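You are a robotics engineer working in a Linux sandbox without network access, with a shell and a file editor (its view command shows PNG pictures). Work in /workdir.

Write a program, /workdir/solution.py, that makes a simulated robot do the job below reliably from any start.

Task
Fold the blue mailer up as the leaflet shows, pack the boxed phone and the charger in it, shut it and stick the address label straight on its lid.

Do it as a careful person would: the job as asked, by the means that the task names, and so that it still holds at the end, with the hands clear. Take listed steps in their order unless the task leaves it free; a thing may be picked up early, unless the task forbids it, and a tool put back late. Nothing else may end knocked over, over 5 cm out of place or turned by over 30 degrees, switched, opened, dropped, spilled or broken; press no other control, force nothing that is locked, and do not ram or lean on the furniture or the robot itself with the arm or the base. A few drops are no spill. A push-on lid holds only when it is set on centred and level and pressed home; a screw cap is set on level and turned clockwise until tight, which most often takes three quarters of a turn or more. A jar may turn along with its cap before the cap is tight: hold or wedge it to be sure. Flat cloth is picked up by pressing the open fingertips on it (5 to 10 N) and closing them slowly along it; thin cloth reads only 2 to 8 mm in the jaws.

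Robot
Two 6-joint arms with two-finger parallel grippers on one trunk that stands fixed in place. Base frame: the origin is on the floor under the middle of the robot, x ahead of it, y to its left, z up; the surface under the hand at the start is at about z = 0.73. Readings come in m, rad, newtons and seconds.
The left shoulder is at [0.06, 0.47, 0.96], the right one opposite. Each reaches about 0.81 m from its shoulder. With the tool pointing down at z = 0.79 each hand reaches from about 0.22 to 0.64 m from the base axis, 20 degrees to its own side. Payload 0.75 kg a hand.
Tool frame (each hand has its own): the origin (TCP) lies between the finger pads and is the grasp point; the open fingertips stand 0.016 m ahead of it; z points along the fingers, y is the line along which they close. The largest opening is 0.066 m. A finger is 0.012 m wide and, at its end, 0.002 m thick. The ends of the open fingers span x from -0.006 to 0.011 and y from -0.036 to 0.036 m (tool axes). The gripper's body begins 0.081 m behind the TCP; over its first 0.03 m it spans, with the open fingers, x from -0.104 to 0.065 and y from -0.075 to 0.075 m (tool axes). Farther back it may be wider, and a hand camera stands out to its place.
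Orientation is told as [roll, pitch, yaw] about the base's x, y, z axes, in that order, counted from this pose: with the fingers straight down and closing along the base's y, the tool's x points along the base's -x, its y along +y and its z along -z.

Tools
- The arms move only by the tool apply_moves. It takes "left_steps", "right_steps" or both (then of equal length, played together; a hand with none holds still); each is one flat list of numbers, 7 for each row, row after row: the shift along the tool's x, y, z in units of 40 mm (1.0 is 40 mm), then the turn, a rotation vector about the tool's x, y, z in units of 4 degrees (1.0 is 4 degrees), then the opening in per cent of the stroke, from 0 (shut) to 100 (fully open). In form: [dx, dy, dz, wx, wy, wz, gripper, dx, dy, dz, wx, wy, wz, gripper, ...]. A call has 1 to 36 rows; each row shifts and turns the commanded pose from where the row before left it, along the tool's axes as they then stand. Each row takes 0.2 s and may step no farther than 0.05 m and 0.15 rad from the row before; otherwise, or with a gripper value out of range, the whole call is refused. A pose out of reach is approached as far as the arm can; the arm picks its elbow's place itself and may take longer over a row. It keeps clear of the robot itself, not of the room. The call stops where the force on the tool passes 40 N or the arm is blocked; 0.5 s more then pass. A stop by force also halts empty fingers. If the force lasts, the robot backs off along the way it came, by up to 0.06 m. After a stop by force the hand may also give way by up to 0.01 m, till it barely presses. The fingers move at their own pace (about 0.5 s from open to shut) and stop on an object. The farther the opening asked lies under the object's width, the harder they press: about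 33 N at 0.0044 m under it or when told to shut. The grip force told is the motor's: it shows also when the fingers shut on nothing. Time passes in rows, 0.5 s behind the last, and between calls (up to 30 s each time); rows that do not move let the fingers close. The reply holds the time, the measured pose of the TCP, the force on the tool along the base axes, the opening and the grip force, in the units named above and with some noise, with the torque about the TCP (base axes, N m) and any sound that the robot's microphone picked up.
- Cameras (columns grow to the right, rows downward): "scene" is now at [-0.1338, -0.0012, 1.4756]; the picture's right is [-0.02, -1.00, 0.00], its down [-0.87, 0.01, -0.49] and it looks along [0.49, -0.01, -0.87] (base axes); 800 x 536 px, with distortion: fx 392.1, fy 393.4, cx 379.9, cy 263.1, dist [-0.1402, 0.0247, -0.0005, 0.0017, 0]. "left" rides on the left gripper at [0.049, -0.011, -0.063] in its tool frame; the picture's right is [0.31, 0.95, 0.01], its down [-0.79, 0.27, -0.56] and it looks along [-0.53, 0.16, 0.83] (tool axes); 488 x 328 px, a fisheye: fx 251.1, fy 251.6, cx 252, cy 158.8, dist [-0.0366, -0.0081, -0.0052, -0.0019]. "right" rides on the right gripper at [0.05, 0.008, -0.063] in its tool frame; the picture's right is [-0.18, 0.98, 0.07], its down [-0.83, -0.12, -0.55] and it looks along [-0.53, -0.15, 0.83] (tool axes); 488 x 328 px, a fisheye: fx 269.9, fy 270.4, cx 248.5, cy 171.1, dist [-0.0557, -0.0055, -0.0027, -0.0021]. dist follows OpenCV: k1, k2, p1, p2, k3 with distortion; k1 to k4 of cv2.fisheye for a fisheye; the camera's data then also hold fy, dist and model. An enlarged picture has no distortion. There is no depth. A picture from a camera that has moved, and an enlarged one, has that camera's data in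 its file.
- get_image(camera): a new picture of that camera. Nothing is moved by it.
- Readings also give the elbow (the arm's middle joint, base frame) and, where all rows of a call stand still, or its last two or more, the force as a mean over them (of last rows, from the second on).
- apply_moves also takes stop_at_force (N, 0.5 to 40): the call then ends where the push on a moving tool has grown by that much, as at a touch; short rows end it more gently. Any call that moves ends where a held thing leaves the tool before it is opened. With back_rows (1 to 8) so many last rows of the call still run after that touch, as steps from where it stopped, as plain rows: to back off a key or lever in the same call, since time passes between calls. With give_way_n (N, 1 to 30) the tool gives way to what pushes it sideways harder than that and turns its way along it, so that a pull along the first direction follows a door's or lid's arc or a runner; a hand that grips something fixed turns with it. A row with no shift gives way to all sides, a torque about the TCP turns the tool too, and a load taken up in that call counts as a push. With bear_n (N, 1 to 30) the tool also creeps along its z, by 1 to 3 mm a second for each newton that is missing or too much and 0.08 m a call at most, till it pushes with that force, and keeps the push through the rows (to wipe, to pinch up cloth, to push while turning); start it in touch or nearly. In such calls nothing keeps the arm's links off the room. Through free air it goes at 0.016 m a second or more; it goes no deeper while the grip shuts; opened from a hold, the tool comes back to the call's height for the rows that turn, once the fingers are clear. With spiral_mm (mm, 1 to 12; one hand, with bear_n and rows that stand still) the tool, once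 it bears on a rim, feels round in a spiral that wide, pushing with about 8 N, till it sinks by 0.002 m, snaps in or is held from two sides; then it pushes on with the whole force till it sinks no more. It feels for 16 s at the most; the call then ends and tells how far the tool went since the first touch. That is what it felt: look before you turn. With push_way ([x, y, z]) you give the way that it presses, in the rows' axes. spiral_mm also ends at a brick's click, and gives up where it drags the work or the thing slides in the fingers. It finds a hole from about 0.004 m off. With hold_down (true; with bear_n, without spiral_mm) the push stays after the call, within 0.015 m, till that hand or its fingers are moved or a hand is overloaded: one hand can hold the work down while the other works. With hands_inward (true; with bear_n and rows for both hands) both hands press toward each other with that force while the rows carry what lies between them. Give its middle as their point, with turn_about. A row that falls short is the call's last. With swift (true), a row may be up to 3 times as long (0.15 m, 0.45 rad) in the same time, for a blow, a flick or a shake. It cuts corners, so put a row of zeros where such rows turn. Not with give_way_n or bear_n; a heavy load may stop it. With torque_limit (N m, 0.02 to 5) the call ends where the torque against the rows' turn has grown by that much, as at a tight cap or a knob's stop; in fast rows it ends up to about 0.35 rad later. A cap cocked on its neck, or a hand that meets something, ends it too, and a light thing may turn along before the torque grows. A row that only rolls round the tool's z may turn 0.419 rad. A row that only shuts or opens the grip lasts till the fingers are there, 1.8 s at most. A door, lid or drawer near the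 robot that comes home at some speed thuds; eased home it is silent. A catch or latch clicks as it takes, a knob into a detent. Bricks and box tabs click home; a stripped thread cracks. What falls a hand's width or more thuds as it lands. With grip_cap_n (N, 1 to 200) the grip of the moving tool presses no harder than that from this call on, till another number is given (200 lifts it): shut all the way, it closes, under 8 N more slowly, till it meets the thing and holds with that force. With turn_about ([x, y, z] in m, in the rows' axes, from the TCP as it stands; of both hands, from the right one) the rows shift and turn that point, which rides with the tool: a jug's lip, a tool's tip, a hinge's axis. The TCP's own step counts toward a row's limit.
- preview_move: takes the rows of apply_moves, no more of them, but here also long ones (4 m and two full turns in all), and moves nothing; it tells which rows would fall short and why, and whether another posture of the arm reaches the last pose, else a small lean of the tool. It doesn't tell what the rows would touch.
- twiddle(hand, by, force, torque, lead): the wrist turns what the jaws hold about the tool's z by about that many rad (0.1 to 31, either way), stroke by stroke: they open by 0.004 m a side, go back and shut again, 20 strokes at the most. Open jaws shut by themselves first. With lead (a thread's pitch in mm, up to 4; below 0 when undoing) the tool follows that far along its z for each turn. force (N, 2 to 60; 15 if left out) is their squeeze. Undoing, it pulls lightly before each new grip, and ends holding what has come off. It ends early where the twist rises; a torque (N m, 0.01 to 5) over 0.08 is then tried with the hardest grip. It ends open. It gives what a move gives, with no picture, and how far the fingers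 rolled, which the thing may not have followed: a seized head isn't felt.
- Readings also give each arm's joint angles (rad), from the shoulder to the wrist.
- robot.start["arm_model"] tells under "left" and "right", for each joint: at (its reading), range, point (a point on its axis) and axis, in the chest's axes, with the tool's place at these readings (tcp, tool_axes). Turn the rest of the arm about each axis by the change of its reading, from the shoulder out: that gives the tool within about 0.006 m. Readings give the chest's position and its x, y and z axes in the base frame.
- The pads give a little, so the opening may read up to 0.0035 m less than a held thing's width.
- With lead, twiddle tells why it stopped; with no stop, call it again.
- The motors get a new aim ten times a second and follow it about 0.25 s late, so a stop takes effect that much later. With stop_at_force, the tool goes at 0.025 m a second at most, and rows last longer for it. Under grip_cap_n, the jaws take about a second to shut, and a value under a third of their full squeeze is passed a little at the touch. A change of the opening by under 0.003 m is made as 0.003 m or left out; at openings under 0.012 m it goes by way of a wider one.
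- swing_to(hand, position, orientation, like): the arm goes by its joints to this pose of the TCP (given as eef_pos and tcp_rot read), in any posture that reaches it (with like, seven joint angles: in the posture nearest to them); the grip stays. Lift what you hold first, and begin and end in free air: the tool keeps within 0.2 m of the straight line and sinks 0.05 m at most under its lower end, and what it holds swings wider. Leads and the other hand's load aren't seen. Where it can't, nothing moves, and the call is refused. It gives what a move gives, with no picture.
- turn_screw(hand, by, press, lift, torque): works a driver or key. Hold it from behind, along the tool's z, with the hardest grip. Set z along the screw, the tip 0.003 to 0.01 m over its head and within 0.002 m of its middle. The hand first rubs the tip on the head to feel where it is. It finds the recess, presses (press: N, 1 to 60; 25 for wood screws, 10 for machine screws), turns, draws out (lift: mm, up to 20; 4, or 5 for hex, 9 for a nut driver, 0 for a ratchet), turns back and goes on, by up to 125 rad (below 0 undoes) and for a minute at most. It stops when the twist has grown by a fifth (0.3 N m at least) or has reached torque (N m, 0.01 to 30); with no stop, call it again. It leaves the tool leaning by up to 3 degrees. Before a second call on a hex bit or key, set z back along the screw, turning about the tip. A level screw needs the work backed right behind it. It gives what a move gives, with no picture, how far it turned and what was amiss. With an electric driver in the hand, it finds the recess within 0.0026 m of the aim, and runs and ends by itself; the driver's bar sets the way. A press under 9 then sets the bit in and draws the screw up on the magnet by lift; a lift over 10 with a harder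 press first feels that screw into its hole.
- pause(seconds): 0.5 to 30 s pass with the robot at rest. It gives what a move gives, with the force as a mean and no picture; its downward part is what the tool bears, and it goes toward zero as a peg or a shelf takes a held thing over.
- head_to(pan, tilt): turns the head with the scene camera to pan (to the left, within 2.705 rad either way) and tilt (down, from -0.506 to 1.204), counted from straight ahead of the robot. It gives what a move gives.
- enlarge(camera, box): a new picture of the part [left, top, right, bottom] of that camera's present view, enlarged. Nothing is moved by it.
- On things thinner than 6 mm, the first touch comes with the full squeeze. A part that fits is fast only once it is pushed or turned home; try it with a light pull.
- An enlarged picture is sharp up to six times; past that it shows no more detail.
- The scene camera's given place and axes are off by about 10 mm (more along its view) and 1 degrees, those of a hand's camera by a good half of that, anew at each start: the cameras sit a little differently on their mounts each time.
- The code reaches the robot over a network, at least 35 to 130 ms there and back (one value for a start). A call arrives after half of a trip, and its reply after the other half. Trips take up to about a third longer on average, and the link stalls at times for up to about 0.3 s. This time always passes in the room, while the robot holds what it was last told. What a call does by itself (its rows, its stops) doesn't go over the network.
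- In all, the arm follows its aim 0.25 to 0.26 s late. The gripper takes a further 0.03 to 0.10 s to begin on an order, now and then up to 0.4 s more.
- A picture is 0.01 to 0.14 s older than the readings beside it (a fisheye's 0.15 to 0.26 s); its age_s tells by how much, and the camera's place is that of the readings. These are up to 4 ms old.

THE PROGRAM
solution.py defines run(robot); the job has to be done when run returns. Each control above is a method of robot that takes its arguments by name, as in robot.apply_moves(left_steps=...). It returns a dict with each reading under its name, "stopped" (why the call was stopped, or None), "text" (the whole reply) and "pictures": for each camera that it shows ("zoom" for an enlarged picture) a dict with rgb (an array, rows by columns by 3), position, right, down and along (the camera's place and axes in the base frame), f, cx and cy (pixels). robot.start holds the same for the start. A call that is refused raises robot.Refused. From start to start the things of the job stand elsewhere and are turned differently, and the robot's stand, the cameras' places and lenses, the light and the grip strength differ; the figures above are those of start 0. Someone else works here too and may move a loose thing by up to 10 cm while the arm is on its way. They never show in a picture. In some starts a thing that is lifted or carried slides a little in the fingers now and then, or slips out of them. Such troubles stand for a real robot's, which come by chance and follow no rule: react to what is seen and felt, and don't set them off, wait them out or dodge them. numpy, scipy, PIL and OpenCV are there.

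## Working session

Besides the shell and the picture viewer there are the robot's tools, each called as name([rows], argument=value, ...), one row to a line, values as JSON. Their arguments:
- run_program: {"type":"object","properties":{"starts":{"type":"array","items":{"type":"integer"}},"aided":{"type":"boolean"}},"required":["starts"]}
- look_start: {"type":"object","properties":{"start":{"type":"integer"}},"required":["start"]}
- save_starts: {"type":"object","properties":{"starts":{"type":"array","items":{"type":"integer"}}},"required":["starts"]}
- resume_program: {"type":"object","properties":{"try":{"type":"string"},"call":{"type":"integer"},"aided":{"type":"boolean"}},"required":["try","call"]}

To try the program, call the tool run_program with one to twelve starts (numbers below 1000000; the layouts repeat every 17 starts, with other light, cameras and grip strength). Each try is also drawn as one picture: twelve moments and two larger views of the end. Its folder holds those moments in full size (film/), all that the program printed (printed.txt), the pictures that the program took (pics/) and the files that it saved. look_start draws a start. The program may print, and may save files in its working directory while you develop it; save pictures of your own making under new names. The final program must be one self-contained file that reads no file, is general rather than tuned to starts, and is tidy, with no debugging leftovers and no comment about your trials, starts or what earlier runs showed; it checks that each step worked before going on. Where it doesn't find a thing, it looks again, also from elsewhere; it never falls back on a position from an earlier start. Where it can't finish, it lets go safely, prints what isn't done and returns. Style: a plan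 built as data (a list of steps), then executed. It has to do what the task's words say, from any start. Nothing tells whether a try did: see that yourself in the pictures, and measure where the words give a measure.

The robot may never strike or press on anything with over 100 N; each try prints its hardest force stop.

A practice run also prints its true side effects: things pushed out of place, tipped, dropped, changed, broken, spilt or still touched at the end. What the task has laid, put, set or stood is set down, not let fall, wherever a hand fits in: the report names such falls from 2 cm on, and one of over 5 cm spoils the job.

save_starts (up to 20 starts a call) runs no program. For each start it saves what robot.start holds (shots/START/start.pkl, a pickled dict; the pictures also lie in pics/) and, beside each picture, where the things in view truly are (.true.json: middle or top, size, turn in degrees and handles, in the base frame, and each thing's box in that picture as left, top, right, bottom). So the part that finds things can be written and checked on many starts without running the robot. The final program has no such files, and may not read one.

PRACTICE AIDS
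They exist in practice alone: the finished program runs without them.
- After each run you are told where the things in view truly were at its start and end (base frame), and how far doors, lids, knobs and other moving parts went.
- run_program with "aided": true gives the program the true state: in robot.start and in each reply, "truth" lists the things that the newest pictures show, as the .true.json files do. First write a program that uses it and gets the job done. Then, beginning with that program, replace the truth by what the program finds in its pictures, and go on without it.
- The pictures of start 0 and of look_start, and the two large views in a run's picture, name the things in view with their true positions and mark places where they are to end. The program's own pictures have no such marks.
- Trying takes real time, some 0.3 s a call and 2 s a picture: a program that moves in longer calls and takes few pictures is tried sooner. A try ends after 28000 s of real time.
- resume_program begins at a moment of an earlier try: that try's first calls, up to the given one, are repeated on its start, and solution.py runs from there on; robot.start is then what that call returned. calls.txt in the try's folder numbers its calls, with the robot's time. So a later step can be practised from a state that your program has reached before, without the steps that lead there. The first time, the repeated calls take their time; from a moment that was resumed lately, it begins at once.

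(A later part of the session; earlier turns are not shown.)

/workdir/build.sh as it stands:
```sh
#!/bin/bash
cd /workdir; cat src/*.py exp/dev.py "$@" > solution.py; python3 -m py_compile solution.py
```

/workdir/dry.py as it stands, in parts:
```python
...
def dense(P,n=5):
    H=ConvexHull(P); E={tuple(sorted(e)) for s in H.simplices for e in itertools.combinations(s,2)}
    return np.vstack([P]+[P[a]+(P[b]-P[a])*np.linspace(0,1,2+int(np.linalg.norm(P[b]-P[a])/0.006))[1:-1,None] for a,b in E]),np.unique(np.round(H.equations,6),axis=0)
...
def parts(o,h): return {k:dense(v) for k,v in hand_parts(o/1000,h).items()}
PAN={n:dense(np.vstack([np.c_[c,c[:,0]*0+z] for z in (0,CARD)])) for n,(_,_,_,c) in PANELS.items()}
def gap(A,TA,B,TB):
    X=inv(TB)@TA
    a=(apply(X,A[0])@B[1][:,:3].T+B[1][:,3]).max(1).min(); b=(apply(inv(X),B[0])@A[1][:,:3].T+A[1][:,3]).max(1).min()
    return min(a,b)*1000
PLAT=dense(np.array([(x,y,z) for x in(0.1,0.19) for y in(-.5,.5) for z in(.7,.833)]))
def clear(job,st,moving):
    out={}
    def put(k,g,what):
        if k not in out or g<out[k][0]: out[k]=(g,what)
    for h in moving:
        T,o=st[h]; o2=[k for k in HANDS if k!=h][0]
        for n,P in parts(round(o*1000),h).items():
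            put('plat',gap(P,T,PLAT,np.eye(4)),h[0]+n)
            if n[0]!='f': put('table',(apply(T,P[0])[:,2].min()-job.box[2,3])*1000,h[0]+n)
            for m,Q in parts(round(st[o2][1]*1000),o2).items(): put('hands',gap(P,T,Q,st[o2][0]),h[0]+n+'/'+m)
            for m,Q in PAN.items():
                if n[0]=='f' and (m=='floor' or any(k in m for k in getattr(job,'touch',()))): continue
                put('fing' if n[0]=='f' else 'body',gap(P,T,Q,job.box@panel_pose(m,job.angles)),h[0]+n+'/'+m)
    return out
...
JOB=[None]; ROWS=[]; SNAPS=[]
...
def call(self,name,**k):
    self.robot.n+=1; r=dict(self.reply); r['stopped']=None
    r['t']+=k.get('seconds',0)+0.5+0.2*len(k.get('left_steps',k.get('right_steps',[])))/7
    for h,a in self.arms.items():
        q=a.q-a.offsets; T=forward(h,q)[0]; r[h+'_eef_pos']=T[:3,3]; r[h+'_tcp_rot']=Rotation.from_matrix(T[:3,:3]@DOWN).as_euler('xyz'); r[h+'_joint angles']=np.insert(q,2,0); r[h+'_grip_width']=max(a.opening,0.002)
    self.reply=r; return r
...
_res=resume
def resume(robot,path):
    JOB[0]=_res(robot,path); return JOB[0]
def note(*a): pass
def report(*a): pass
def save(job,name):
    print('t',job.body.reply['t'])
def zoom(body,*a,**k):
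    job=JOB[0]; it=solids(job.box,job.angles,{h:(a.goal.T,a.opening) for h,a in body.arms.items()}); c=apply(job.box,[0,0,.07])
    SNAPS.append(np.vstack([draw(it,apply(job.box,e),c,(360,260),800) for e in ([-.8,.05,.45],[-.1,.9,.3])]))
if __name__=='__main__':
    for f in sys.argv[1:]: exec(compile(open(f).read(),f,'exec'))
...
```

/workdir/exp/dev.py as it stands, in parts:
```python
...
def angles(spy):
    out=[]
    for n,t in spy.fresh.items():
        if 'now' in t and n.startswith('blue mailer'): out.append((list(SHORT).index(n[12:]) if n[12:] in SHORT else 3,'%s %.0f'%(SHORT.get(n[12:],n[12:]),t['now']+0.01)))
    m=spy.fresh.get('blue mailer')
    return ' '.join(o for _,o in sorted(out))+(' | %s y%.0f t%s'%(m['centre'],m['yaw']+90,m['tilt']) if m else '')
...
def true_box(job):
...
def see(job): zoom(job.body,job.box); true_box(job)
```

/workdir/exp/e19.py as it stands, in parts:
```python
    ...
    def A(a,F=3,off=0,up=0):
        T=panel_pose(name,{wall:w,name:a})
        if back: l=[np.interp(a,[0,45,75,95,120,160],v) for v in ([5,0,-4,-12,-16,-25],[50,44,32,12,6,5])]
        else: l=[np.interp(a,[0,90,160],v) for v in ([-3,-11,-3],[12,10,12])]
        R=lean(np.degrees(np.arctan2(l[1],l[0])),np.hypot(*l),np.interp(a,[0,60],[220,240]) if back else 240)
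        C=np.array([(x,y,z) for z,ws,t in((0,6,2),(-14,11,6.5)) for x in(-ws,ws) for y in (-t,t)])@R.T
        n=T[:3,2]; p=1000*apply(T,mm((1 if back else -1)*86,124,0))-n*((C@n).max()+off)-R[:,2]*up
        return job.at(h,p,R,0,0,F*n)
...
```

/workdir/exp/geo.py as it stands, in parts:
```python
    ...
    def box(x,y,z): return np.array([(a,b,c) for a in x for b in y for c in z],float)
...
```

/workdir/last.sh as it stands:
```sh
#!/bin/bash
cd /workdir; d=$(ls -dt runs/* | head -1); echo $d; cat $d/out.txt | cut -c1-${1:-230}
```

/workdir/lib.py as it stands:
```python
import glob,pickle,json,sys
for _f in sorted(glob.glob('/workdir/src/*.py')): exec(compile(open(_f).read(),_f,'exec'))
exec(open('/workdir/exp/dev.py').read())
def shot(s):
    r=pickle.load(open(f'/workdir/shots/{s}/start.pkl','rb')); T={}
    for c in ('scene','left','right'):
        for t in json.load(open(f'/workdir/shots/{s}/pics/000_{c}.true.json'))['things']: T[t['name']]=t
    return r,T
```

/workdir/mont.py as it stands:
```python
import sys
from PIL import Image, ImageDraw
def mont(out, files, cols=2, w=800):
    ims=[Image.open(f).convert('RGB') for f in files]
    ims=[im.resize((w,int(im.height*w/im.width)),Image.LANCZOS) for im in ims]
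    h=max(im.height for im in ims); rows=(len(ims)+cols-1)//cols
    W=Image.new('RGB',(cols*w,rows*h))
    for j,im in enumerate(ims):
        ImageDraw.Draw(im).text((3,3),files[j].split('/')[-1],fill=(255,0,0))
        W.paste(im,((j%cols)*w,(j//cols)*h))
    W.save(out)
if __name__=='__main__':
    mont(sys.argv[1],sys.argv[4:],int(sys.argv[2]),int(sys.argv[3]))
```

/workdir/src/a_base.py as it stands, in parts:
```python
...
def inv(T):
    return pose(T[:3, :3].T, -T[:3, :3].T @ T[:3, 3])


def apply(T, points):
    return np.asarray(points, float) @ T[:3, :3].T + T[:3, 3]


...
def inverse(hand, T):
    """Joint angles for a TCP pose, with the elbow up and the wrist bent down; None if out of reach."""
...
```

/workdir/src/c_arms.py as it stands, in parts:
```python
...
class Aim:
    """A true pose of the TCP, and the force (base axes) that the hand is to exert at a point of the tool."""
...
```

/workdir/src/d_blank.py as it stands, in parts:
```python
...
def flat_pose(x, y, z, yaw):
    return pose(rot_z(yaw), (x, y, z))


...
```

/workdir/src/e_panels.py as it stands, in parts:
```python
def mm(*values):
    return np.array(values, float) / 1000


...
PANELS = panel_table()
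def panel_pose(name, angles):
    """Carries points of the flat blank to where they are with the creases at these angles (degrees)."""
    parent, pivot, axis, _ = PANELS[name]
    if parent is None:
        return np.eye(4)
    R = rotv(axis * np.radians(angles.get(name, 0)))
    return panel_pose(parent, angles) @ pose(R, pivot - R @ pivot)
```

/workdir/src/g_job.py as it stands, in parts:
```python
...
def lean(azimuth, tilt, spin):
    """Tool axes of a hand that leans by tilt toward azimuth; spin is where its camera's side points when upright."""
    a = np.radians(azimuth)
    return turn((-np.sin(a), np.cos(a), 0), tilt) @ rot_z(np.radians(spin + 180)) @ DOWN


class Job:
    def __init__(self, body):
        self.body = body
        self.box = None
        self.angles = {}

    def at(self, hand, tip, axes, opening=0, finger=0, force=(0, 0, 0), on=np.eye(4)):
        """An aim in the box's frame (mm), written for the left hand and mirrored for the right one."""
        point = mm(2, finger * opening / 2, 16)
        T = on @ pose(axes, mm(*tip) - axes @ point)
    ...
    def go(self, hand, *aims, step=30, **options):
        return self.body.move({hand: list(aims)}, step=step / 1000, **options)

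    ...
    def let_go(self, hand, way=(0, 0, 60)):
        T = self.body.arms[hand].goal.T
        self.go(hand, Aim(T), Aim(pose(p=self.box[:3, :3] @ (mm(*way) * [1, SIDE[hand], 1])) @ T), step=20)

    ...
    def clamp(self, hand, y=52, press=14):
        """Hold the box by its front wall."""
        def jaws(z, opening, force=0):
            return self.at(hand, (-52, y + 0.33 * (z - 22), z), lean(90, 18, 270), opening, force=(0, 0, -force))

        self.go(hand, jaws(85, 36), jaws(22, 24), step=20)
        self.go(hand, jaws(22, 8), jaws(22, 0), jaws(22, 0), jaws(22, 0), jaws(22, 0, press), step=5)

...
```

```bash
cd /workdir && python3 - <<'E'
s=open('src/g_job.py').read()
s=s.replace('''class Job:
''','''FINGER = np.array([(2 + x * (6 + 0.36 * up), y * (2 + 0.33 * up), -up)
                   for up in range(0, 61, 2) for x in (-1, 0, 1) for y in (0, 1)])


def touching(panel, angles, spot, axes, fingers, face=-1):
    """Where a fingertip stands (mm) when it is over this spot of a panel's face and the finger just touches."""
    T = panel_pose(panel, angles)
    points = np.vstack([FINGER * [1, finger, 1] for finger in fingers]) @ axes.T @ T[:3, :3] + [*spot, 0]
    corners = np.float32(1000 * PANELS[panel][3])
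    depth = max([-face * z for x, y, z in points if cv2.pointPolygonTest(corners, (x, y), False) > 0], default=0)
    return 1000 * apply(T, mm(*spot, 1.5 + face * (1.5 + depth))), -face * T[:3, 2]


class Job:
''')
open('src/g_job.py','w').write(s)
s=open('dry.py').read()
s=s.replace("            if n[0]!='f': put('table'","            if FEED: put('feed',gap(P,T,*FEED),h[0]+n)\n            if n[0]!='f': put('table'")
s=s.replace("def clear(job","FEED=[]\ndef clear(job")
s=s.replace("JOB[0]=_res(robot,path); return JOB[0]","""JOB[0]=_res(robot,path); t=robot.truth.get('address label')
    if t: FEED[:]=[dense(np.array([(x,y,z) for x in(-.06,.06) for y in(-.04,.11) for z in(-.075,0)])),flat_pose(*t['centre'],np.radians((t['yaw']+180)%180-180))]
    return JOB[0]""")
open('dry.py','w').write(s)
E
cat > /tmp/a.py <<'E'
exec(open('/workdir/lib.py').read())
r,T=shot(11)
print(T['label feeder'],T['address label'],T['boxed phone'],T['charger'],sep='\n')
E
python3 /tmp/a.py
cat > opt.py <<'E'
"""attitude search helper"""
src=open('/workdir/dry.py').read(); exec(src[:src.index("if __name__")])
from scipy.optimize import minimize
def tilted(lx,ly,spin): return lean(np.degrees(np.arctan2(ly,lx)),np.hypot(lx,ly),spin)
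def margins(job,h,A,angles,touch,pushers,low=22,other=None,extra=()):
    out=[]; T=A.T; Ps={m:job.box@panel_pose(m,angles) for m in PAN}
    for n,P in parts(round(A.opening*1000),h).items():
        W=apply(T,P[0]); lo,hi=W.min(0)-.03,W.max(0)+.03
        if lo[0]<0.19: out.append((gap(P,T,PLAT,np.eye(4)),n+'/plat'))
        if n[0]!='f': out.append(((W[:,2].min()-job.box[2,3])*1000-low+10,n+'/table'))
        for E in extra: out.append((gap(P,T,*E),n+'/extra'))
        if other is not None:
            for m,Q in parts(round(other.opening*1000),'right' if h=='left' else 'left').items():
                V=apply(other.T,Q[0][:16])
                if (V.max(0)>lo).all() and (V.min(0)<hi).all(): out.append((gap(P,T,Q,other.T),n+'/o'+m))
        for m,Q in PAN.items():
            if (n in pushers and m in touch) or (n[0]=='f' and m=='floor'): continue
            V=apply(Ps[m],Q[0][:24])
            if (V.max(0)>lo).all() and (V.min(0)<hi).all(): out.append((gap(P,T,Q,Ps[m])+(4 if n[0]=='f' else 0),n+'/'+m))
    q=inverse(h,T)
    if q is None: out.append((-50,'reach'))
    else: out+=[((q[4]-0.25)*100,'q5'),((2.95-abs(q[5]))*100,'q6'),((q[2]-0.45)*100,'q3'),((1.22-q[1])*100,'q2')]
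    return sorted(out)
def search(f,x0,scale,pull=0.02,cap=18,n=250):
    x0=np.array(x0,float)
    def c(u):
        m=np.array([g for g,_ in f(x0+u*scale)]); return (np.maximum(cap-m,0)**2).sum()**.5+pull*((u*scale)**2).sum()**.5
    r=minimize(c,np.zeros(len(x0)),method='Nelder-Mead',options=dict(maxfev=n,initial_simplex=np.vstack([np.zeros(len(x0)),np.eye(len(x0))])))
    x=x0+r.x*scale; return x,' '.join('%.0f %s'%m for m in f(x)[:3])
E
cat > /tmp/b.py <<'E'
exec(open('/workdir/opt.py').read())
job=Job(None); job.box=flat_pose(0.375,0.0,0.73,0)
for w in (88,):
  for x in ([0,25,260,50],[0,30,90,50]):
    for a in (0,20,40,60,80,100,120,140,160):
        ang={'back':w,'lid':3,'front':88,'left back ear':a}
        def f(x):
            R=tilted(*x[:3]); g=np.clip(x[3],0,66); fi=1 if R[0,1]>0 else -1
            p,n=touching('left back ear',ang,(88,124),R,[fi])
            return margins(job,'left',job.at('left',p,R,g,fi),ang,['left back ear'],['finger%+d'%fi]+(['finger%+d'%-fi] if g<1 else []))
        x,s=search(f,x,[5,5,10,10]); print(w,a,np.round(x),s)
E
time python3 /tmp/b.py
```

```text
{'name': 'label feeder', 'centre': [0.395, -0.267, 0.768], 'size': [0.12, 0.118, 0.075], 'yaw': -66.0, 'tilt': 0, 'foot_top_z': [0.731, 0.806], 'box': [55, 77, 168, 201]}
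{'name': 'address label', 'centre': [0.354, -0.286, 0.806], 'size': [0.056, 0.076, 0.0], 'yaw': -66.0, 'tilt': 0, 'foot_top_z': [0.805, 0.807], 'box': [45, 102, 103, 169]}
{'name': 'boxed phone', 'centre': [0.544, 0.259, 0.739], 'size': [0.132, 0.056, 0.017], 'yaw': 43.0, 'tilt': 0, 'foot_top_z': [0.731, 0.748], 'box': [409, 64, 466, 133]}
{'name': 'charger', 'centre': [0.281, 0.327, 0.739], 'size': [0.053, 0.038, 0.017], 'yaw': 111.0, 'tilt': 0, 'foot_top_z': [0.731, 0.747], 'box': [410, -58, 462, -4]}
88 0 [-14.  42. 269.  66.] 15 cam/left wing 17 d405/table 17 finger-1/left wing
88 20 [-12.  42. 271.  64.] 18 finger+1/left front ear 18 d405/table 18 finger-1/left wing
88 40 [-10.  45. 276.  52.] 18 d405/table 18 finger-1/left wing 18 finger+1/left front ear
88 60 [ -6.  44. 258.  48.] 18 finger-1/left wing 18 finger+1/left front ear 18 d405/table
88 80 [ -5.  46. 270.  38.] 18 d405/table 18 finger+1/left front ear 18 rail/left wing
88 100 [-11.  45. 278.  26.] 15 rail/left wing 16 finger+1/left back ear 16 finger+1/left front ear
88 120 [-13.  47. 283.  26.] 9 rail/left wing 13 finger+1/left front ear 14 d405/table
88 140 [-21.  44. 291.  21.] 7 rail/left wing 11 d405/table 13 finger+1/left front ear
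88 160 [-28.  41. 299.  23.] 5 rail/left wing 9 d405/table 12 q5
88 0 [ 0. 45. 90. 51.] 18 finger+1/left wing 23 d405/left wing 29 finger+1/back
88 20 [ 0. 47. 90. 51.] 18 finger+1/left wing 23 d405/left wing 28 cam/table
88 40 [ 0. 50. 90. 51.] 18 finger+1/left wing 22 cam/table 24 finger-1/left front ear
88 60 [ 5. 56. 98. 51.] 18 cam/table 18 finger+1/left wing 18 finger-1/left front ear
88 80 [  6.  62. 111.  47.] 18 cam/table 18 finger+1/left wing 18 finger-1/left front ear
88 100 [  2.  67. 125.  47.] 18 cam/table 18 finger+1/left wing 18 d405/left wing
88 120 [ -0.  71. 129.  66.] 15 cam/left front ear 16 finger+1/left wing 16 d405/left wing
88 140 [  1.  72. 127.  66.] 7 cam/left front ear 8 finger+1/back 9 finger+1/left wing
88 160 [ 14.  75. 121.  66.] 4 finger+1/back 5 finger+1/left wing 7 rail/table
real	0m10.072s
user	0m10.186s
sys	0m0.064s
```

```bash
cd /workdir && cat > /tmp/b.py <<'E'
exec(open('/workdir/opt.py').read())
job=Job(None); job.box=flat_pose(0.375,0.03,0.73,0)
F=(dense(np.array([(x,y,z) for x in(-.1,.25) for y in(.29,.35) for z in(0,.078)])),job.box)
for w in (88,76):
    for a,x in ((0,[0,25,260,55]),(20,[0,25,260,55]),(40,[-3,25,255,50]),(60,[-6,20,250,40]),(80,[-10,12,245,25]),(100,[-14,8,240,10]),(120,[-18,5,240,0]),(140,[-22,4,240,0]),(160,[-26,4,240,0])):
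        ang={'back':w,'lid':3,'front':88,'left back ear':a}
        def f(x):
            R=tilted(*x[:3]); g=np.clip(x[3],0,66); fi=1 if R[0,1]>0 else -1
            p,n=touching('left back ear',ang,(88,124),R,[fi]); f.p=p
            return margins(job,'left',job.at('left',p,R,g,fi),ang,['left back ear'],['finger%+d'%fi]+(['finger%+d'%-fi] if g<1 else []),extra=[F])
        x,s=search(f,x,[5,5,10,10],pull=0.3,cap=15); print(w,a,np.round(x),np.round(f.p),s)
E
time python3 /tmp/b.py
```

```text
88 0 [ -5.  29. 259.  64.] [ 58. 124.  38.] 4 finger-1/left wing 7 cam/left wing 9 d405/extra
88 20 [ -7.  32. 271.  59.] [ 45. 124.  38.] 6 finger-1/left wing 11 d405/extra 13 cam/left wing
88 40 [ -8.  28. 254.  49.] [ 38. 122.  39.] 8 rail/left wing 9 finger-1/left wing 12 d405/extra
88 60 [ -8.  30. 248.  39.] [ 28. 115.  39.] 9 rail/left wing 13 q5 14 d405/extra
88 80 [ -9.  20. 248.  24.] [ 21. 106.  39.] 4 rail/left wing 12 q5 14 rail/lid
88 100 [-26.   8. 247.  15.] [17. 95. 39.] 13 rail/left wing 13 finger+1/left back ear 15 finger+1/front
88 120 [-29.   8. 242.  12.] [19. 80. 39.] 12 rail/lid 12 rail/left wing 14 q6
88 140 [-32.   5. 236.  17.] [27. 67. 39.] 12 finger+1/front 12 rail/flap 13 rail/lid
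88 160 [-36.   1. 235.  16.] [38. 59. 39.] 11 rail/flap 11 rail/lid 11 cam/front
76 0 [ -2.  31. 271.  63.] [ 65. 124.  36.] 6 finger-1/left wing 11 d405/extra 12 cam/left wing
76 20 [ -8.  27. 262.  55.] [ 58. 125.  38.] 9 finger-1/left wing 12 d405/extra 13 rail/left wing
76 40 [ -6.  26. 255.  49.] [ 47. 123.  40.] 12 rail/left wing 15 d405/extra 15 finger-1/left wing
76 60 [ -7.  27. 250.  36.] [ 37. 116.  43.] 14 rail/left wing 15 q5 18 finger+1/left back ear
76 80 [-14.  13. 246.  27.] [ 30. 108.  45.] 15 rail/left wing 15 finger+1/left back ear 15 q5
76 100 [-16.   8. 240.  18.] [26. 94. 45.] 15 rail/left wing 15 finger+1/left back ear 17 rail/lid
76 120 [-20.   3. 238.  14.] [28. 80. 45.] 15 finger+1/left back ear 15 rail/flap 16 rail/lid
76 140 [-24.  -1. 236.  14.] [36. 67. 43.] 15 rail/lid 15 finger+1/left back ear 16 rail/flap
76 160 [-29.   4. 239.   0.] [46. 59. 40.] 14 finger-1/back 15 rail/lid 15 rail/flap
real	0m12.224s
user	0m12.315s
sys	0m0.071s
```

```bash
cd /workdir && cat > /tmp/a.py <<'E'
exec(open('/workdir/lib.py').read())
r,T=shot(8)
for k in T:
    if 'lid' in k or 'tuck' in k or k=='blue mailer' or 'left inner' in k: print(T[k])
E
python3 /tmp/a.py; ls pics | head -50
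```

```text
{'name': 'blue mailer', 'centre': [0.338, 0.002, 0.728], 'size': [0.186, 0.103, 0.003], 'yaw': -83.0, 'tilt': 0, 'foot_top_z': [0.727, 0.73], 'box': [229, 12, 369, 121]}
{'name': 'blue mailer left inner wall', 'centre': [0.315, 0.188, 0.728], 'handles': [[0.312, 0.209, 0.728]], 'moves': 'turns', 'axis': [0.99, 0.12, 0.0], 'pivot': [0.318, 0.159, 0.728], 'now': -0.0, 'shut_open': [90.0, 0.0], 'box': [382, 6, 429, 79]}
{'name': 'blue mailer left lid wing', 'centre': [0.484, 0.124, 0.728], 'handles': [[0.492, 0.146, 0.728]], 'moves': 'turns', 'axis': [0.99, 0.12, 0.0], 'pivot': [0.485, 0.103, 0.728], 'now': 0.0, 'shut_open': [90.0, 0.0]}
{'name': 'blue mailer lid', 'centre': [0.497, 0.021, 0.728], 'moves': 'turns', 'axis': [0.12, -0.99, 0.0], 'pivot': [0.447, 0.015, 0.728], 'now': -0.0, 'shut_open': [90.0, 0.0], 'box': [273, 122, 369, 194]}
a.png
b.png
dry.png
m.png
starts0.png
starts1.png
top.png
```

```bash
cd /workdir && python3 - <<'E'
s=open('src/g_job.py').read()
s=s.replace('''FINGER = np''','''def tilted(back, out, spin):
    return lean(np.degrees(np.arctan2(out, back)), np.hypot(back, out), spin)


FINGER = np''',1)
open('src/g_job.py','w').write(s)
E
cat > exp/s1.py <<'E'
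def keyed(table,a):
    t=np.array(table,float); return [np.interp(a,t[:,0],c) for c in t.T[1:]]
BACK_EAR=[(0,-3,31,265,60),(20,-7,29,262,55),(40,-7,27,255,48),(60,-8,24,250,36),(80,-14,13,246,22),(100,-17,8,240,8),(120,-21,3,238,0),(140,-25,2,236,0),(160,-29,2,238,0)]
FRONT_EAR=[(0,-3,12,240,0),(90,-11,10,240,0),(160,-3,12,240,0)]
def ear(job,h,wall,w,hold=3,table=None):
    name='left %s ear'%wall; N=(h[0].upper()+wall[0]+'e','FW','BW'); job.touch=[h+' '+wall+' ear']
    back=wall=='back'; job.angles[wall]=w
    def A(a,F=3,off=0,up=0):
        *l,g=keyed(table or (BACK_EAR if back else FRONT_EAR),a); R=tilted(*l); fi=np.sign(R[0,1])
        p,n=touching(name,{wall:w,name:a},((1 if back else -1)*88,124),R,[fi] if g>1 else [-1,1])
        return job.at(h,p-n*off-R[:,2]*up,R,g,fi,F*n)
    job.go(h,A(0,0,9,50),A(0,0,9),step=20); note(job,h,'at',*N)
    for a in (40,80,120,145,168):
        job.angles[h+' '+wall+' ear']=a
        job.go(h,*[A(b) for b in ((20,a) if a==40 else (a-20,a) if a<130 else (a,))],step=8); note(job,h,a,*N)
        if a in(80,168) and back: zoom(job.body,job.box)
    job.body.call('pause',seconds=hold); job.angles[h+' '+wall+' ear']=90
    job.go(h,A(145,0),A(120,0),A(100,0),A(100,0,8,45),step=12); note(job,h,'free',*N)
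def park(job,h,spin): job.go(h,job.at(h,(-20,190,130),lean(80,15,spin)))
def prop(job,h,x=5,F=20):
    R=lean(90,15,270)
    def A(x,z,F=0): return job.at(h,(x,42+0.27*z,z),R,66,0,(0,0,-F))
    job.go(h,A(-15,85),A(-10,50),A(x,25),A(x,9),step=20); job.go(h,A(x,3),A(x,2,F),step=4)
E
cat > exp/e20.py <<'E'
def main(robot):
    job=resume(robot,'027_start8/ck_up.pkl'); body=job.body; job.angles.update(back=81.4,front=85,lid=4); job.touch=[]
    h='left'; o='right'
    park(job,o,260); park(job,h,260); job.angles.update(back=70)
    prop(job,o,-1); note(job,o,'prop','BW','LID'); true_box(job)
    ear(job,h,'back',74); park(job,h,240); job.let_go(o,(-12,20,80)); job.touch=['front']
    job.clamp(o); true_box(job); ear(job,h,'front',90); park(job,h,180)
    see(job); report(body,job.box,'ears'); save(job,'ears')
E
python3 dry.py exp/s1.py exp/e20.py; ./build.sh exp/s1.py exp/e20.py
```

```text
  park:19 l  q6 2.81
  prop:23 r fing -1(rfinger-1/front) body 7(rrail/right wing)
  prop:23 r fing -1(rfinger-1/front) body 5(rrail/right wing)
  ear:12 l fing 3(lfinger-1/left wing) body 6(lcam/left wing)
  ear:15 l fing -2(lfinger-1/left wing)
  ear:15 l hands 10(lcam/cam)
  ear:15 l hands 1(lcam/cam)
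  ear:15 l hands -9(lcam/cam)
  ear:18 l hands -0(lcam/cam)
  let_go:59 r fing -2(rfinger-1/front) body -1(rrail/right wing)
  ear:15 l fing 2(lfinger+1/front)
t 327.29999999999995
```

```bash
cd /workdir && python3 - <<'E'
s=open('exp/s1.py').read()
s=s[:s.index('def prop')]+'''def prop(job,h,x=5,F=20):
    R=lean(90,16,280)
    def A(x,z,F=0): return job.at(h,(x,46+0.28*z,z),R,50,0,(0,0,-F))
    job.go(h,A(-10,85),A(-8,50),A(x,25),A(x,9),step=20); job.go(h,A(x,3),A(x,2,F),step=4)
'''
open('exp/s1.py','w').write(s)
E
sed -i 's/job.let_go(o,(-12,20,80))/job.let_go(o,(-6,20,80))/; s/prop(job,o,-1)/prop(job,o,-3)/' exp/e20.py
python3 dry.py exp/s1.py exp/e20.py; ./build.sh exp/s1.py exp/e20.py
```

```text
  park:19 l  q6 2.81
  prop:23 r fing 1(rfinger-1/front) body 8(rrail/right wing)
  prop:23 r fing 0(rfinger-1/front) body 7(rrail/lid)
  ear:12 l fing 3(lfinger-1/left wing) body 6(lcam/left wing)
  ear:15 l fing -2(lfinger-1/left wing)
  ear:15 l hands 10(lcam/cam)
  ear:15 l hands 0(lcam/cam)
  ear:18 l hands 9(lcam/cam)
  let_go:59 r fing 0(rfinger-1/front) body -0(rrail/lid)
  ear:15 l fing 2(lfinger+1/front)
t 327.29999999999995
```

```bash
cd /workdir && sed -i 's/(x,46+0.28\*z,z),R,50/(x,52+0.28*z,z),R,38/' exp/s1.py && python3 dry.py exp/s1.py exp/e20.py; ./build.sh exp/s1.py exp/e20.py
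```

```text
  park:19 l  q6 2.81
  prop:23 r body 9(rrail/lid)
  prop:23 r body 7(rrail/lid)
  ear:12 l fing 3(lfinger-1/left wing) body 6(lcam/left wing)
  ear:15 l fing -2(lfinger-1/left wing)
  ear:15 l hands 12(lcam/cam)
  ear:15 l hands 2(lcam/cam)
  ear:18 l hands 11(lcam/cam)
  let_go:59 r body -0(rrail/lid)
  ear:15 l fing 2(lfinger+1/front)
t 327.29999999999995
```

resume_program(try="027_start8", call=107, aided=true)

```text
start 8: the program ran to its end; ended at 331 s after 28 calls; force stops 0; side effects: post box front is still touched; picture: runs/030_start8/film.png
truly, at the start (base frame, m): blue mailer middle [0.338, 0.002, 0.728], turned -83.0 degrees; boxed phone middle [0.522, 0.42, 0.735], turned -39.0 degrees; blue mailer inside top [0.342, 0.002, 0.73], turned -83.0 degrees; charger middle [0.52, 0.267, 0.736], turned -76.0 degrees; address label middle [0.505, -0.302, 0.802], turned -90.0 degrees; blue mailer left inner wall middle [0.315, 0.188, 0.728], turned to -0.0 degrees (shut 90.0, open 0.0); blue mailer left wall top middle [0.319, 0.156, 0.728], turned to -0.0 degrees (shut 90.0, open 0.0); blue mailer left outer wall middle [0.323, 0.124, 0.728], turned to -0.0 degrees (shut 90.0, open 0.0); blue mailer left back ear middle [0.403, 0.123, 0.728], turned to 0.0 degrees (shut 90.0, open 0.0); blue mailer left lid wing middle [0.484, 0.124, 0.728], turned to 0.0 degrees (shut 90.0, open 0.0); blue mailer left front ear middle [0.245, 0.103, 0.728], turned to -0.0 degrees (shut 90.0, open 0.0); blue mailer back wall middle [0.418, 0.012, 0.728], turned to -0.0 degrees (shut 90.0, open 0.0); blue mailer right front ear middle [0.273, -0.12, 0.728], turned to -0.0 degrees (shut 90.0, open 0.0); blue mailer front wall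 middle [0.258, -0.008, 0.728], turned to 0.0 degrees (shut 90.0, open 0.0); blue mailer right outer wall middle [0.353, -0.12, 0.728], turned to -0.0 degrees (shut 90.0, open 0.0); blue mailer lid middle [0.497, 0.021, 0.728], turned to -0.0 degrees (shut 90.0, open 0.0)
truly, at the end (base frame, m): blue mailer middle [0.35, 0.002, 0.728], turned -79.0 degrees; boxed phone middle [0.522, 0.42, 0.735], turned -39.0 degrees; blue mailer inside top [0.354, 0.003, 0.73], turned -79.0 degrees; charger middle [0.52, 0.267, 0.736], turned -76.0 degrees; address label middle [0.505, -0.302, 0.802], turned -90.0 degrees; blue mailer right front ear middle [0.318, -0.118, 0.756], turned to -5.0 degrees (shut 90.0, open 0.0); blue mailer front wall middle [0.299, -0.008, 0.758], turned to 88.7 degrees (shut 90.0, open 0.0); blue mailer right outer wall middle [0.373, -0.119, 0.729], turned to 0.4 degrees (shut 90.0, open 0.0); blue mailer right wall top middle [0.379, -0.151, 0.729], turned to 0.2 degrees (shut 90.0, open 0.0); blue mailer right back ear middle [0.433, -0.097, 0.754], turned to -1.3 degrees (shut 90.0, open 0.0); blue mailer back wall middle [0.413, 0.014, 0.755], turned to 65.1 degrees (shut 90.0, open 0.0); blue mailer right inner wall middle [0.385, -0.183, 0.729], turned to -0.0 degrees (shut 90.0, open 0.0); blue mailer left inner wall middle [0.315, 0.186, 0.729], turned to -0.0 degrees (shut 90.0, open 0.0); blue mailer left front ear middle [0.304, 0.082, 0.757], turned to 96.5 degrees (shut 90.0, open 0.0); blue mailer left wall top middle [0.321, 0.155, 0.728], turned to 0.2 degrees (shut 90.0, open 0.0); blue mailer left lid wing middle [0.424, 0.121, 0.828], turned to -0.2 degrees (shut 90.0, open 0.0)
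truly, parts that move: blue mailer left inner wall turns from 90 (shut) to 0 (open) degrees: -0 at the start, -0 to -0 on the way, -0 at the end; blue mailer left wall top turns from 90 (shut) to 0 (open) degrees: -0 at the start, -0 to 0.2 on the way, 0.2 at the end; blue mailer left outer wall turns from 90 (shut) to 0 (open) degrees: -0 at the start, -0 to -0 on the way, -0 at the end; blue mailer left back ear turns from 90 (shut) to 0 (open) degrees: 0 at the start, -1.3 to 158.8 on the way, 90.7 at the end; blue mailer left lid wing turns from 90 (shut) to 0 (open) degrees: 0 at the start, -0.2 to 0 on the way, -0.2 at the end; blue mailer left front ear turns from 90 (shut) to 0 (open) degrees: -0 at the start, -5 to 169.1 on the way, 96.5 at the end; blue mailer back wall turns from 90 (shut) to 0 (open) degrees: -0 at the start, -0 to 68.8 on the way, 65.1 at the end; blue mailer right front ear turns from 90 (shut) to 0 (open) degrees: -0 at the start, -5 to -0 on the way, -5 at the end
```

```bash
cd /workdir && ./last.sh 200; d=$(ls -dt runs/* | head -1); python3 mont.py pics/m.png 3 520 $d/pics/*zoom.png
```

```text
runs/030_start8
#111 prop [ -3 -52   3] e[0.1 0.4 0.7] F[ 4  5 24] q5 0.6 g37.4 68/3 [0.348, 0.001, 0.728] y10 t0
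#112 at [ 77 124  33] e[0.3 0.3 0.7] F[-3  4  2] q5 0.3 g60.5 -1/84/68 [0.348, 0.001, 0.728] y10 t0
#113 40 [ 48 120  43] e[ 0.  -2.8  3.1] F[ 2 -2 -4] q5 0.2 g47.9 43/84/69 [0.348, 0.001, 0.728] y10 t0
#114 80 [ 29 105  47] e[-2.5 -2.2  1.8] F[-2  6  1] q5 0.4 g22.3 79/84/69 [0.348, 0.001, 0.728] y11 t0
#116 120 [31 80 47] e[1.2 0.1 1.4] F[-2  6  1] q5 0.7 g0.0 113/84/66 [0.348, 0.001, 0.728] y11 t0
#117 145 [42 65 44] e[2.8 0.2 0.9] F[-2  6  1] q5 0.8 g0.0 139/84/64 [0.348, 0.001, 0.728] y11 t0
#118 168 [54 59 39] e[ 2.9  1.5 -0.1] F[-3  6  2] q5 0.8 g0.0 158/84/64 [0.348, 0.001, 0.728] y11 t0
#121 free [ 14 108  90] e[ 0.4 -0.4  0.5] F[ 2 -5 -3] q5 0.7 g8.3 91/84/64 [0.348, 0.001, 0.728] y11 t0
#126 at [-70 124  39] e[-0.6 -0.2  1.2] F[-1  4  2] q5 0.5 g0.0 -5/89/65 [0.35, 0.002, 0.728] y11 t0
#127 40 [-33 120  41] e[ 1.7 -1.   2.7] F[-4  6  1] q5 0.5 g0.0 39/89/65 [0.35, 0.002, 0.728] y11 t0
#128 80 [-22 108  41] e[-2.  -0.3  3.4] F[-2  6  2] q5 0.5 g0.0 70/89/65 [0.35, 0.002, 0.728] y11 t0
#129 120 [-17  85  41] e[-1.9 -0.7  2.7] F[-2  7  1] q5 0.6 g0.0 111/89/65 [0.35, 0.002, 0.728] y11 t0
#130 145 [-22  70  40] e[-1.6 -0.8  1.5] F[-2  6  1] q5 0.6 g0.0 140/89/65 [0.35, 0.002, 0.728] y11 t0
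#131 168 [-35  60  40] e[-2.8  1.   1.5] F[0 5 1] q5 0.6 g0.0 169/89/65 [0.35, 0.002, 0.728] y11 t0
#133 free [-24 112  84] e[-1.8 -0.   2.4] F[ 1 -5 -2] q5 0.6 g0.0 97/89/65 [0.35, 0.002, 0.728] y11 t0
#135 ears  L tip[-15.2 190.8 130.9] e[1.4 0.2 1. ] F[ 2 -5 -2] R tip[-52.  -53.1  21.5] e[2.  0.8 0.1] F[ 2  2 15] FW 89 BW 65 LID 3 Lfe 97 Lwt 0 Liw 0 Lwg -0 Rfe -5 Rbe -1 Row 0 Rwt 0 Riw 0 | [0.35, 
CHECKPOINT ears call 135 t 330.5
```

View /workdir/pics/m.png

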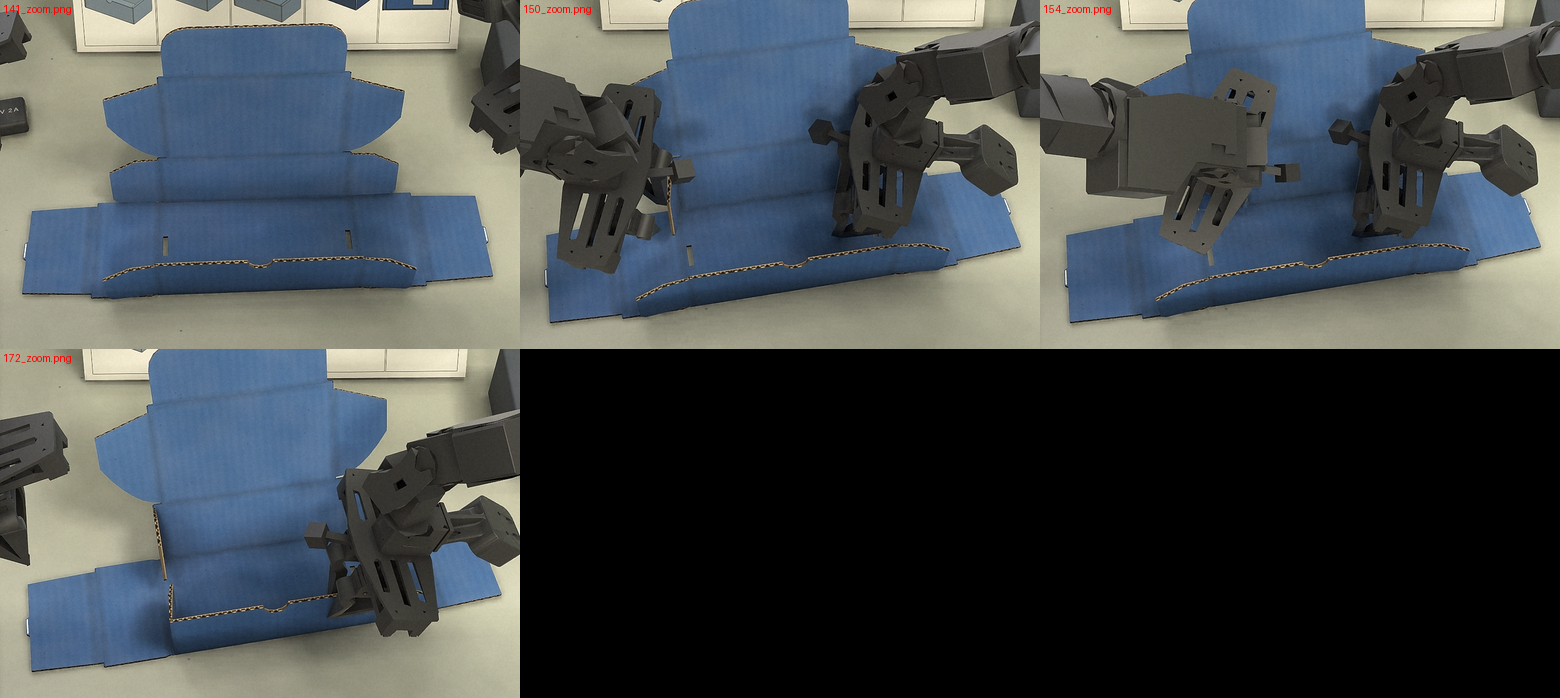

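```bash
cd /workdir && cat >> exp/s1.py <<'E'
def stand_back(job,h,to=93):
    R=lean(90,20,0); b=job.angles['back']; l=job.angles['lid']; job.touch=[h+' wing']
    def A(a,off=0,up=0):
        p,n=touching('left wing',{'back':a,'lid':l},(176,116),R,[-1,1]); return job.at(h,p-n*off-R[:,2]*up+[0,up,0],R)
    job.go(h,A(b,12,40),A(b,12),step=20)
    job.angles['back']=to; job.go(h,A(b),A((b+to)/2),A(to),step=10,rest=10); note(job,h,'stood','BW','LID',h[0].upper()+'be'); job.angles['back']=80
    job.go(h,A(to-15),A(to-15,5,40),step=12)
def side(job,h,x=-18):
    H=h[0].upper(); N=(H+'ow',H+'wt',H+'iw',H+'fe',H+'be','BW'); job.touch=[h+' inner',h+' outer',h+' top']
    def ang(a,f=0):
        job.angles.update({h+' outer':a,h+' top':f/2,h+' inner':f/2}); return {'left outer':a,'left top':f/2,'left inner':f/2}
    R=tilted(-3,10,0); fi=-np.sign(R[1,1])
    job.go(h,job.at(h,(x,228,60),R),job.at(h,(x,226,8),R)); job.go(h,job.at(h,(x,225,0),R,force=(0,0,-3)),job.at(h,(x,217,0),R,force=(0,-8,-2)),step=3); note(job,h,'bite',*N)
    def A(a):
        T=panel_pose('left inner',ang(a)); R=tilted(-3-a/15,10,0); p=1000*apply(T,mm(x,215.1,0))+[0,2+a/20,-np.interp(a,[20,70],[0,14])]
        return job.at(h,p,R,0,0,T[:3,:3]@[0,-np.interp(a,[20,60],[7,0]),2.5])
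    for aa in((5,10),(20,30),(45,60),(75,90)):
        job.go(h,*[A(a) for a in aa],step=8); note(job,h,aa[-1],*N)
    zoom(job.body,job.box)
    def B(f,F=4):
        T=panel_pose('left inner',ang(90,f)); R=tilted(-9,np.interp(f,[0,90],[10,0]),0)
        p=1000*apply(T,mm(x+f/18,202,0))+[0,np.interp(f,[0,20,90],[6,2,0]),0]
        return job.at(h,p,R,np.interp(f,[40,85],[0,56]) if f<=90 else 99-p[1],fi,F*T[:3,2])
    for ff in((20,40),(65,90),(110,130),(145,160),(175,)):
        job.go(h,*[B(f) for f in ff],step=8); note(job,h,ff[-1],*N)
        if ff[-1] in(90,160): zoom(job.body,job.box)
    R=tilted(-9,0,0)
    job.go(h,job.at(h,(x+10,90,17),R,0),step=3,rest=5); note(job,h,'pinch',*N)
    job.go(h,job.at(h,(x+10,90,17),R,30),job.at(h,(x-2,90,90),R,30),job.at(h,(x-2,190,130),R,30)); see(job); note(job,h,'free',*N)
E
cat > exp/e21.py <<'E'
def main(robot):
    job=resume(robot,'030_start8/ck_ears.pkl'); body=job.body; job.touch=['front']
    h='left'; o='right'
    job.go(h,job.at(h,(-20,230,130),lean(80,15,180)),job.at(h,(-20,230,130),lean(80,15,0)))
    stand_back(job,h); job.go(h,job.at(h,(0,230,130),lean(80,15,0))); see(job); note(job,h,'free','BW','LID'); save(job,'stood')
    side(job,h)
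    report(body,job.box,'side'); save(job,'side')
E
python3 dry.py exp/s1.py exp/e21.py; ./build.sh exp/s1.py exp/e21.py
```

```text
t 350.4
  side:36 l plat -8(ld405) q5 0.29
  side:36 l plat -16(ld405) q5 0.26
  side:41 l plat -11(ld405) q5 0.29
  side:48 l plat 10(ld405)
  side:48 l plat 10(ld405) fing 2(lfinger+1/left front ear)
  side:51 l plat 10(ld405) fing -6(lfinger+1/left front ear)
t 372.9
```

```bash
cd /workdir && cat >> exp/s1.py <<'E'
def shift(job,h,goal):
    A=job.body.arms[h].goal; T=goal@inv(job.box)@A.T
    job.go(h,Aim(A.T,at=A.at),step=10); job.box=goal
    job.go(h,Aim(T,at=A.at),step=8); job.go(h,Aim(T,A.force,A.at))
E
python3 - <<'E'
s=open('/workdir/exp/e21.py').read()
s=s.replace("    stand_back","    shift(job,o,flat_pose(0.385,0.0,job.box[2,3],-0.03)); see(job); note(job,o,'shift','BW','FW')\n    stand_back")
open('/workdir/exp/e21.py','w').write(s)
E
python3 dry.py exp/s1.py exp/e21.py; ./build.sh exp/s1.py exp/e21.py
```

```text
  stand_back:28 l  q6 2.84
  stand_back:30 l  q6 2.82
  main:6 l  q6 2.86
t 355.1
  side:36 l  q6 2.85
  side:36 l  q6 2.81
  side:48 l fing 2(lfinger+1/left front ear)
  side:51 l fing -6(lfinger+1/left front ear)
t 377.6
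```

resume_program(try="030_start8", call=135, aided=true)

```text
start 8: the program ran to its end; ended at 380 s after 27 calls; force stops 0; side effects: post box front is still touched; picture: runs/031_start8/film.png
truly, at the start (base frame, m): blue mailer middle [0.338, 0.002, 0.728], turned -83.0 degrees; boxed phone middle [0.522, 0.42, 0.735], turned -39.0 degrees; blue mailer inside top [0.342, 0.002, 0.73], turned -83.0 degrees; charger middle [0.52, 0.267, 0.736], turned -76.0 degrees; address label middle [0.505, -0.302, 0.802], turned -90.0 degrees; blue mailer left inner wall middle [0.315, 0.188, 0.728], turned to -0.0 degrees (shut 90.0, open 0.0); blue mailer left wall top middle [0.319, 0.156, 0.728], turned to -0.0 degrees (shut 90.0, open 0.0); blue mailer left outer wall middle [0.323, 0.124, 0.728], turned to -0.0 degrees (shut 90.0, open 0.0); blue mailer left back ear middle [0.403, 0.123, 0.728], turned to 0.0 degrees (shut 90.0, open 0.0); blue mailer left lid wing middle [0.484, 0.124, 0.728], turned to 0.0 degrees (shut 90.0, open 0.0); blue mailer left front ear middle [0.245, 0.103, 0.728], turned to -0.0 degrees (shut 90.0, open 0.0); blue mailer back wall middle [0.418, 0.012, 0.728], turned to -0.0 degrees (shut 90.0, open 0.0); blue mailer right front ear middle [0.273, -0.12, 0.728], turned to -0.0 degrees (shut 90.0, open 0.0); blue mailer front wall middle [0.258, -0.008, 0.728], turned to 0.0 degrees (shut 90.0, open 0.0); blue mailer right outer wall middle [0.353, -0.12, 0.728], turned to -0.0 degrees (shut 90.0, open 0.0); blue mailer lid middle [0.497, 0.021, 0.728], turned to -0.0 degrees (shut 90.0, open 0.0)
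truly, at the end (base frame, m): blue mailer middle [0.383, 0.0, 0.728], turned -91.0 degrees; boxed phone middle [0.522, 0.42, 0.735], turned -39.0 degrees; blue mailer inside top [0.387, 0.0, 0.73], turned -91.0 degrees; charger middle [0.52, 0.267, 0.736], turned -76.0 degrees; address label middle [0.505, -0.302, 0.802], turned -90.0 degrees; blue mailer right front ear middle [0.327, -0.112, 0.756], turned to -5.0 degrees (shut 90.0, open 0.0); blue mailer front wall middle [0.331, 0.001, 0.758], turned to 89.2 degrees (shut 90.0, open 0.0); blue mailer right outer wall middle [0.381, -0.123, 0.729], turned to 0.4 degrees (shut 90.0, open 0.0); blue mailer right wall top middle [0.38, -0.156, 0.729], turned to 0.2 degrees (shut 90.0, open 0.0); blue mailer right back ear middle [0.439, -0.113, 0.756], turned to -1.2 degrees (shut 90.0, open 0.0); blue mailer back wall middle [0.441, -0.001, 0.757], turned to 76.9 degrees (shut 90.0, open 0.0); blue mailer left lid wing middle [0.457, 0.102, 0.835], turned to -0.3 degrees (shut 90.0, open 0.0); blue mailer right inner wall middle [0.38, -0.188, 0.729], turned to -0.0 degrees (shut 90.0, open 0.0); blue mailer left inner wall middle [0.386, 0.188, 0.731], turned to -0.5 degrees (shut 90.0, open 0.0); blue mailer right lid wing middle [0.453, -0.105, 0.836], turned to 0.4 degrees (shut 90.0, open 0.0); blue mailer left wall top middle [0.385, 0.156, 0.73], turned to -0.8 degrees (shut 90.0, open 0.0)
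truly, parts that move: blue mailer left inner wall turns from 90 (shut) to 0 (open) degrees: -0 at the start, -0.5 to 5.3 on the way, -0.5 at the end; blue mailer left wall top turns from 90 (shut) to 0 (open) degrees: -0 at the start, -0.8 to 5.9 on the way, -0.8 at the end; blue mailer left outer wall turns from 90 (shut) to 0 (open) degrees: -0 at the start, -0 to 6.5 on the way, 2 at the end; blue mailer left back ear turns from 90 (shut) to 0 (open) degrees: 0 at the start, -1.3 to 158.8 on the way, 90.7 at the end; blue mailer left lid wing turns from 90 (shut) to 0 (open) degrees: 0 at the start, -0.3 to 1.9 on the way, -0.3 at the end; blue mailer left front ear turns from 90 (shut) to 0 (open) degrees: -0 at the start, -5 to 169.1 on the way, 87.6 at the end; blue mailer back wall turns from 90 (shut) to 0 (open) degrees: -0 at the start, -0 to 90.6 on the way, 76.9 at the end; blue mailer right front ear turns from 90 (shut) to 0 (open) degrees: -0 at the start, -5 to -0 on the way, -5 at the end
```

```bash
cd /workdir && ./last.sh 200; d=$(ls -dt runs/* | head -1); python3 mont.py pics/m.png 3 520 $(ls $d/pics/*zoom.png | tail -6)
```

```text
runs/031_start8
#140 shift [-52 -51  22] e[1.3 0.8 0.2] F[ 1  5 16] q5 0.5 g1.8 65/89 [0.384, 0.0, 0.728] y-2 t0
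#142 stood [ 52 117 129] e[2.  1.1 2.8] F[ 6 -3 -2] q5 0.9 g0.0 91/5/91 [0.384, 0.0, 0.728] y-2 t0
#145 free [  1 232 130] e[-0.1  1.9  0.4] F[ 4 -3 -1] q5 0.9 g0.0 77/5 [0.384, 0.0, 0.728] y-2 t0
CHECKPOINT stood call 145 t 355.7
#147 bite [-21 215   0] e[-2.7 -1.7  0.3] F[-4 10  7] q5 0.5 g0.0 0/0/0/97/?/77 [0.384, 0.0, 0.728] y-2 t0
#148 10 [-18 212  25] e[-0.1 -4.3  3.9] F[ 4  2 -4] q5 0.5 g0.0 7/6/5/97/91/77 [0.385, -0.001, 0.728] y-2 t0
#149 30 [-19 197  63] e[-1.4 -6.4  4.8] F[-1  1 -3] q5 0.6 g0.0 2/-1/-0/97/91/77 [0.385, -0.001, 0.728] y-2 t0
#150 60 [-18 160  99] e[-0.2 -0.6  3.8] F[-1  1 -3] q5 0.7 g0.0 2/-1/-0/97/?/77 [0.385, -0.001, 0.728] y-2 t0
#151 90 [-20 100 111] e[-2.3 -1.7  2.1] F[-4  4  1] q5 0.8 g0.0 2/-1/?/97/91/77 [0.385, -0.001, 0.728] y-2 t0
#153 40 [-19  64 100] e[-3.3 -1.8 -0.6] F[-4  6  0] q5 0.9 g0.0 2/?/?/97/91/77 [0.385, -0.001, 0.728] y-2 t0
#154 90 [-16  48  64] e[-2.6  2.2 -2.8] F[-3  5  0] q5 0.9 g56.2 2/-1/?/97/91/77 [0.385, -0.001, 0.728] y-2 t0
#156 130 [-10  59  35] e[ 1.2  5.4 -1.8] F[ 2 -1  2] q5 0.9 g46.1 2/-1/-0/97/91/77 [0.385, -0.001, 0.728] y-2 t0
#157 160 [-6 77 19] e[ 2.7  6.3 -2.3] F[ 2 -1  2] q5 0.8 g28.1 2/-1/-0/97/91/77 [0.385, -0.001, 0.728] y-2 t0
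#159 175 [-5 89 17] e[ 3.7  7.8 -1.3] F[ 3 -5 -3] q5 0.8 g18.0 2/-1/-0/85/91/77 [0.385, -0.001, 0.728] y-2 t0
#160 pinch [-7 90 18] e[0.6 0.1 1.5] F[ 0  2 -3] q5 0.8 g1.8 2/-1/-0/88/91/77 [0.383, 0.0, 0.729] y-1 t0
#162 free [-18 190 132] e[-1.3 -0.1  1.7] F[ 4 -5 -2] q5 0.9 g29.9 ?/-1/-0/?/?/77 [0.383, 0.0, 0.728] y-1 t0
#162 side  L tip[-20.3 190.  131.4] e[-1.3 -0.1  1.7] F[ 4 -5 -2] R tip[-51.9 -53.7  21.5] e[ 0.5 -0.4  0.1] F[ 2  3 13] FW 89 BW 77 LID 4 Lwt -1 Liw -0 Lwg -0 Rfe -5 Rbe -1 Row 0 Rwt 0 Riw 0 Rwg 0 | 
CHECKPOINT side call 162 t 380.2
```

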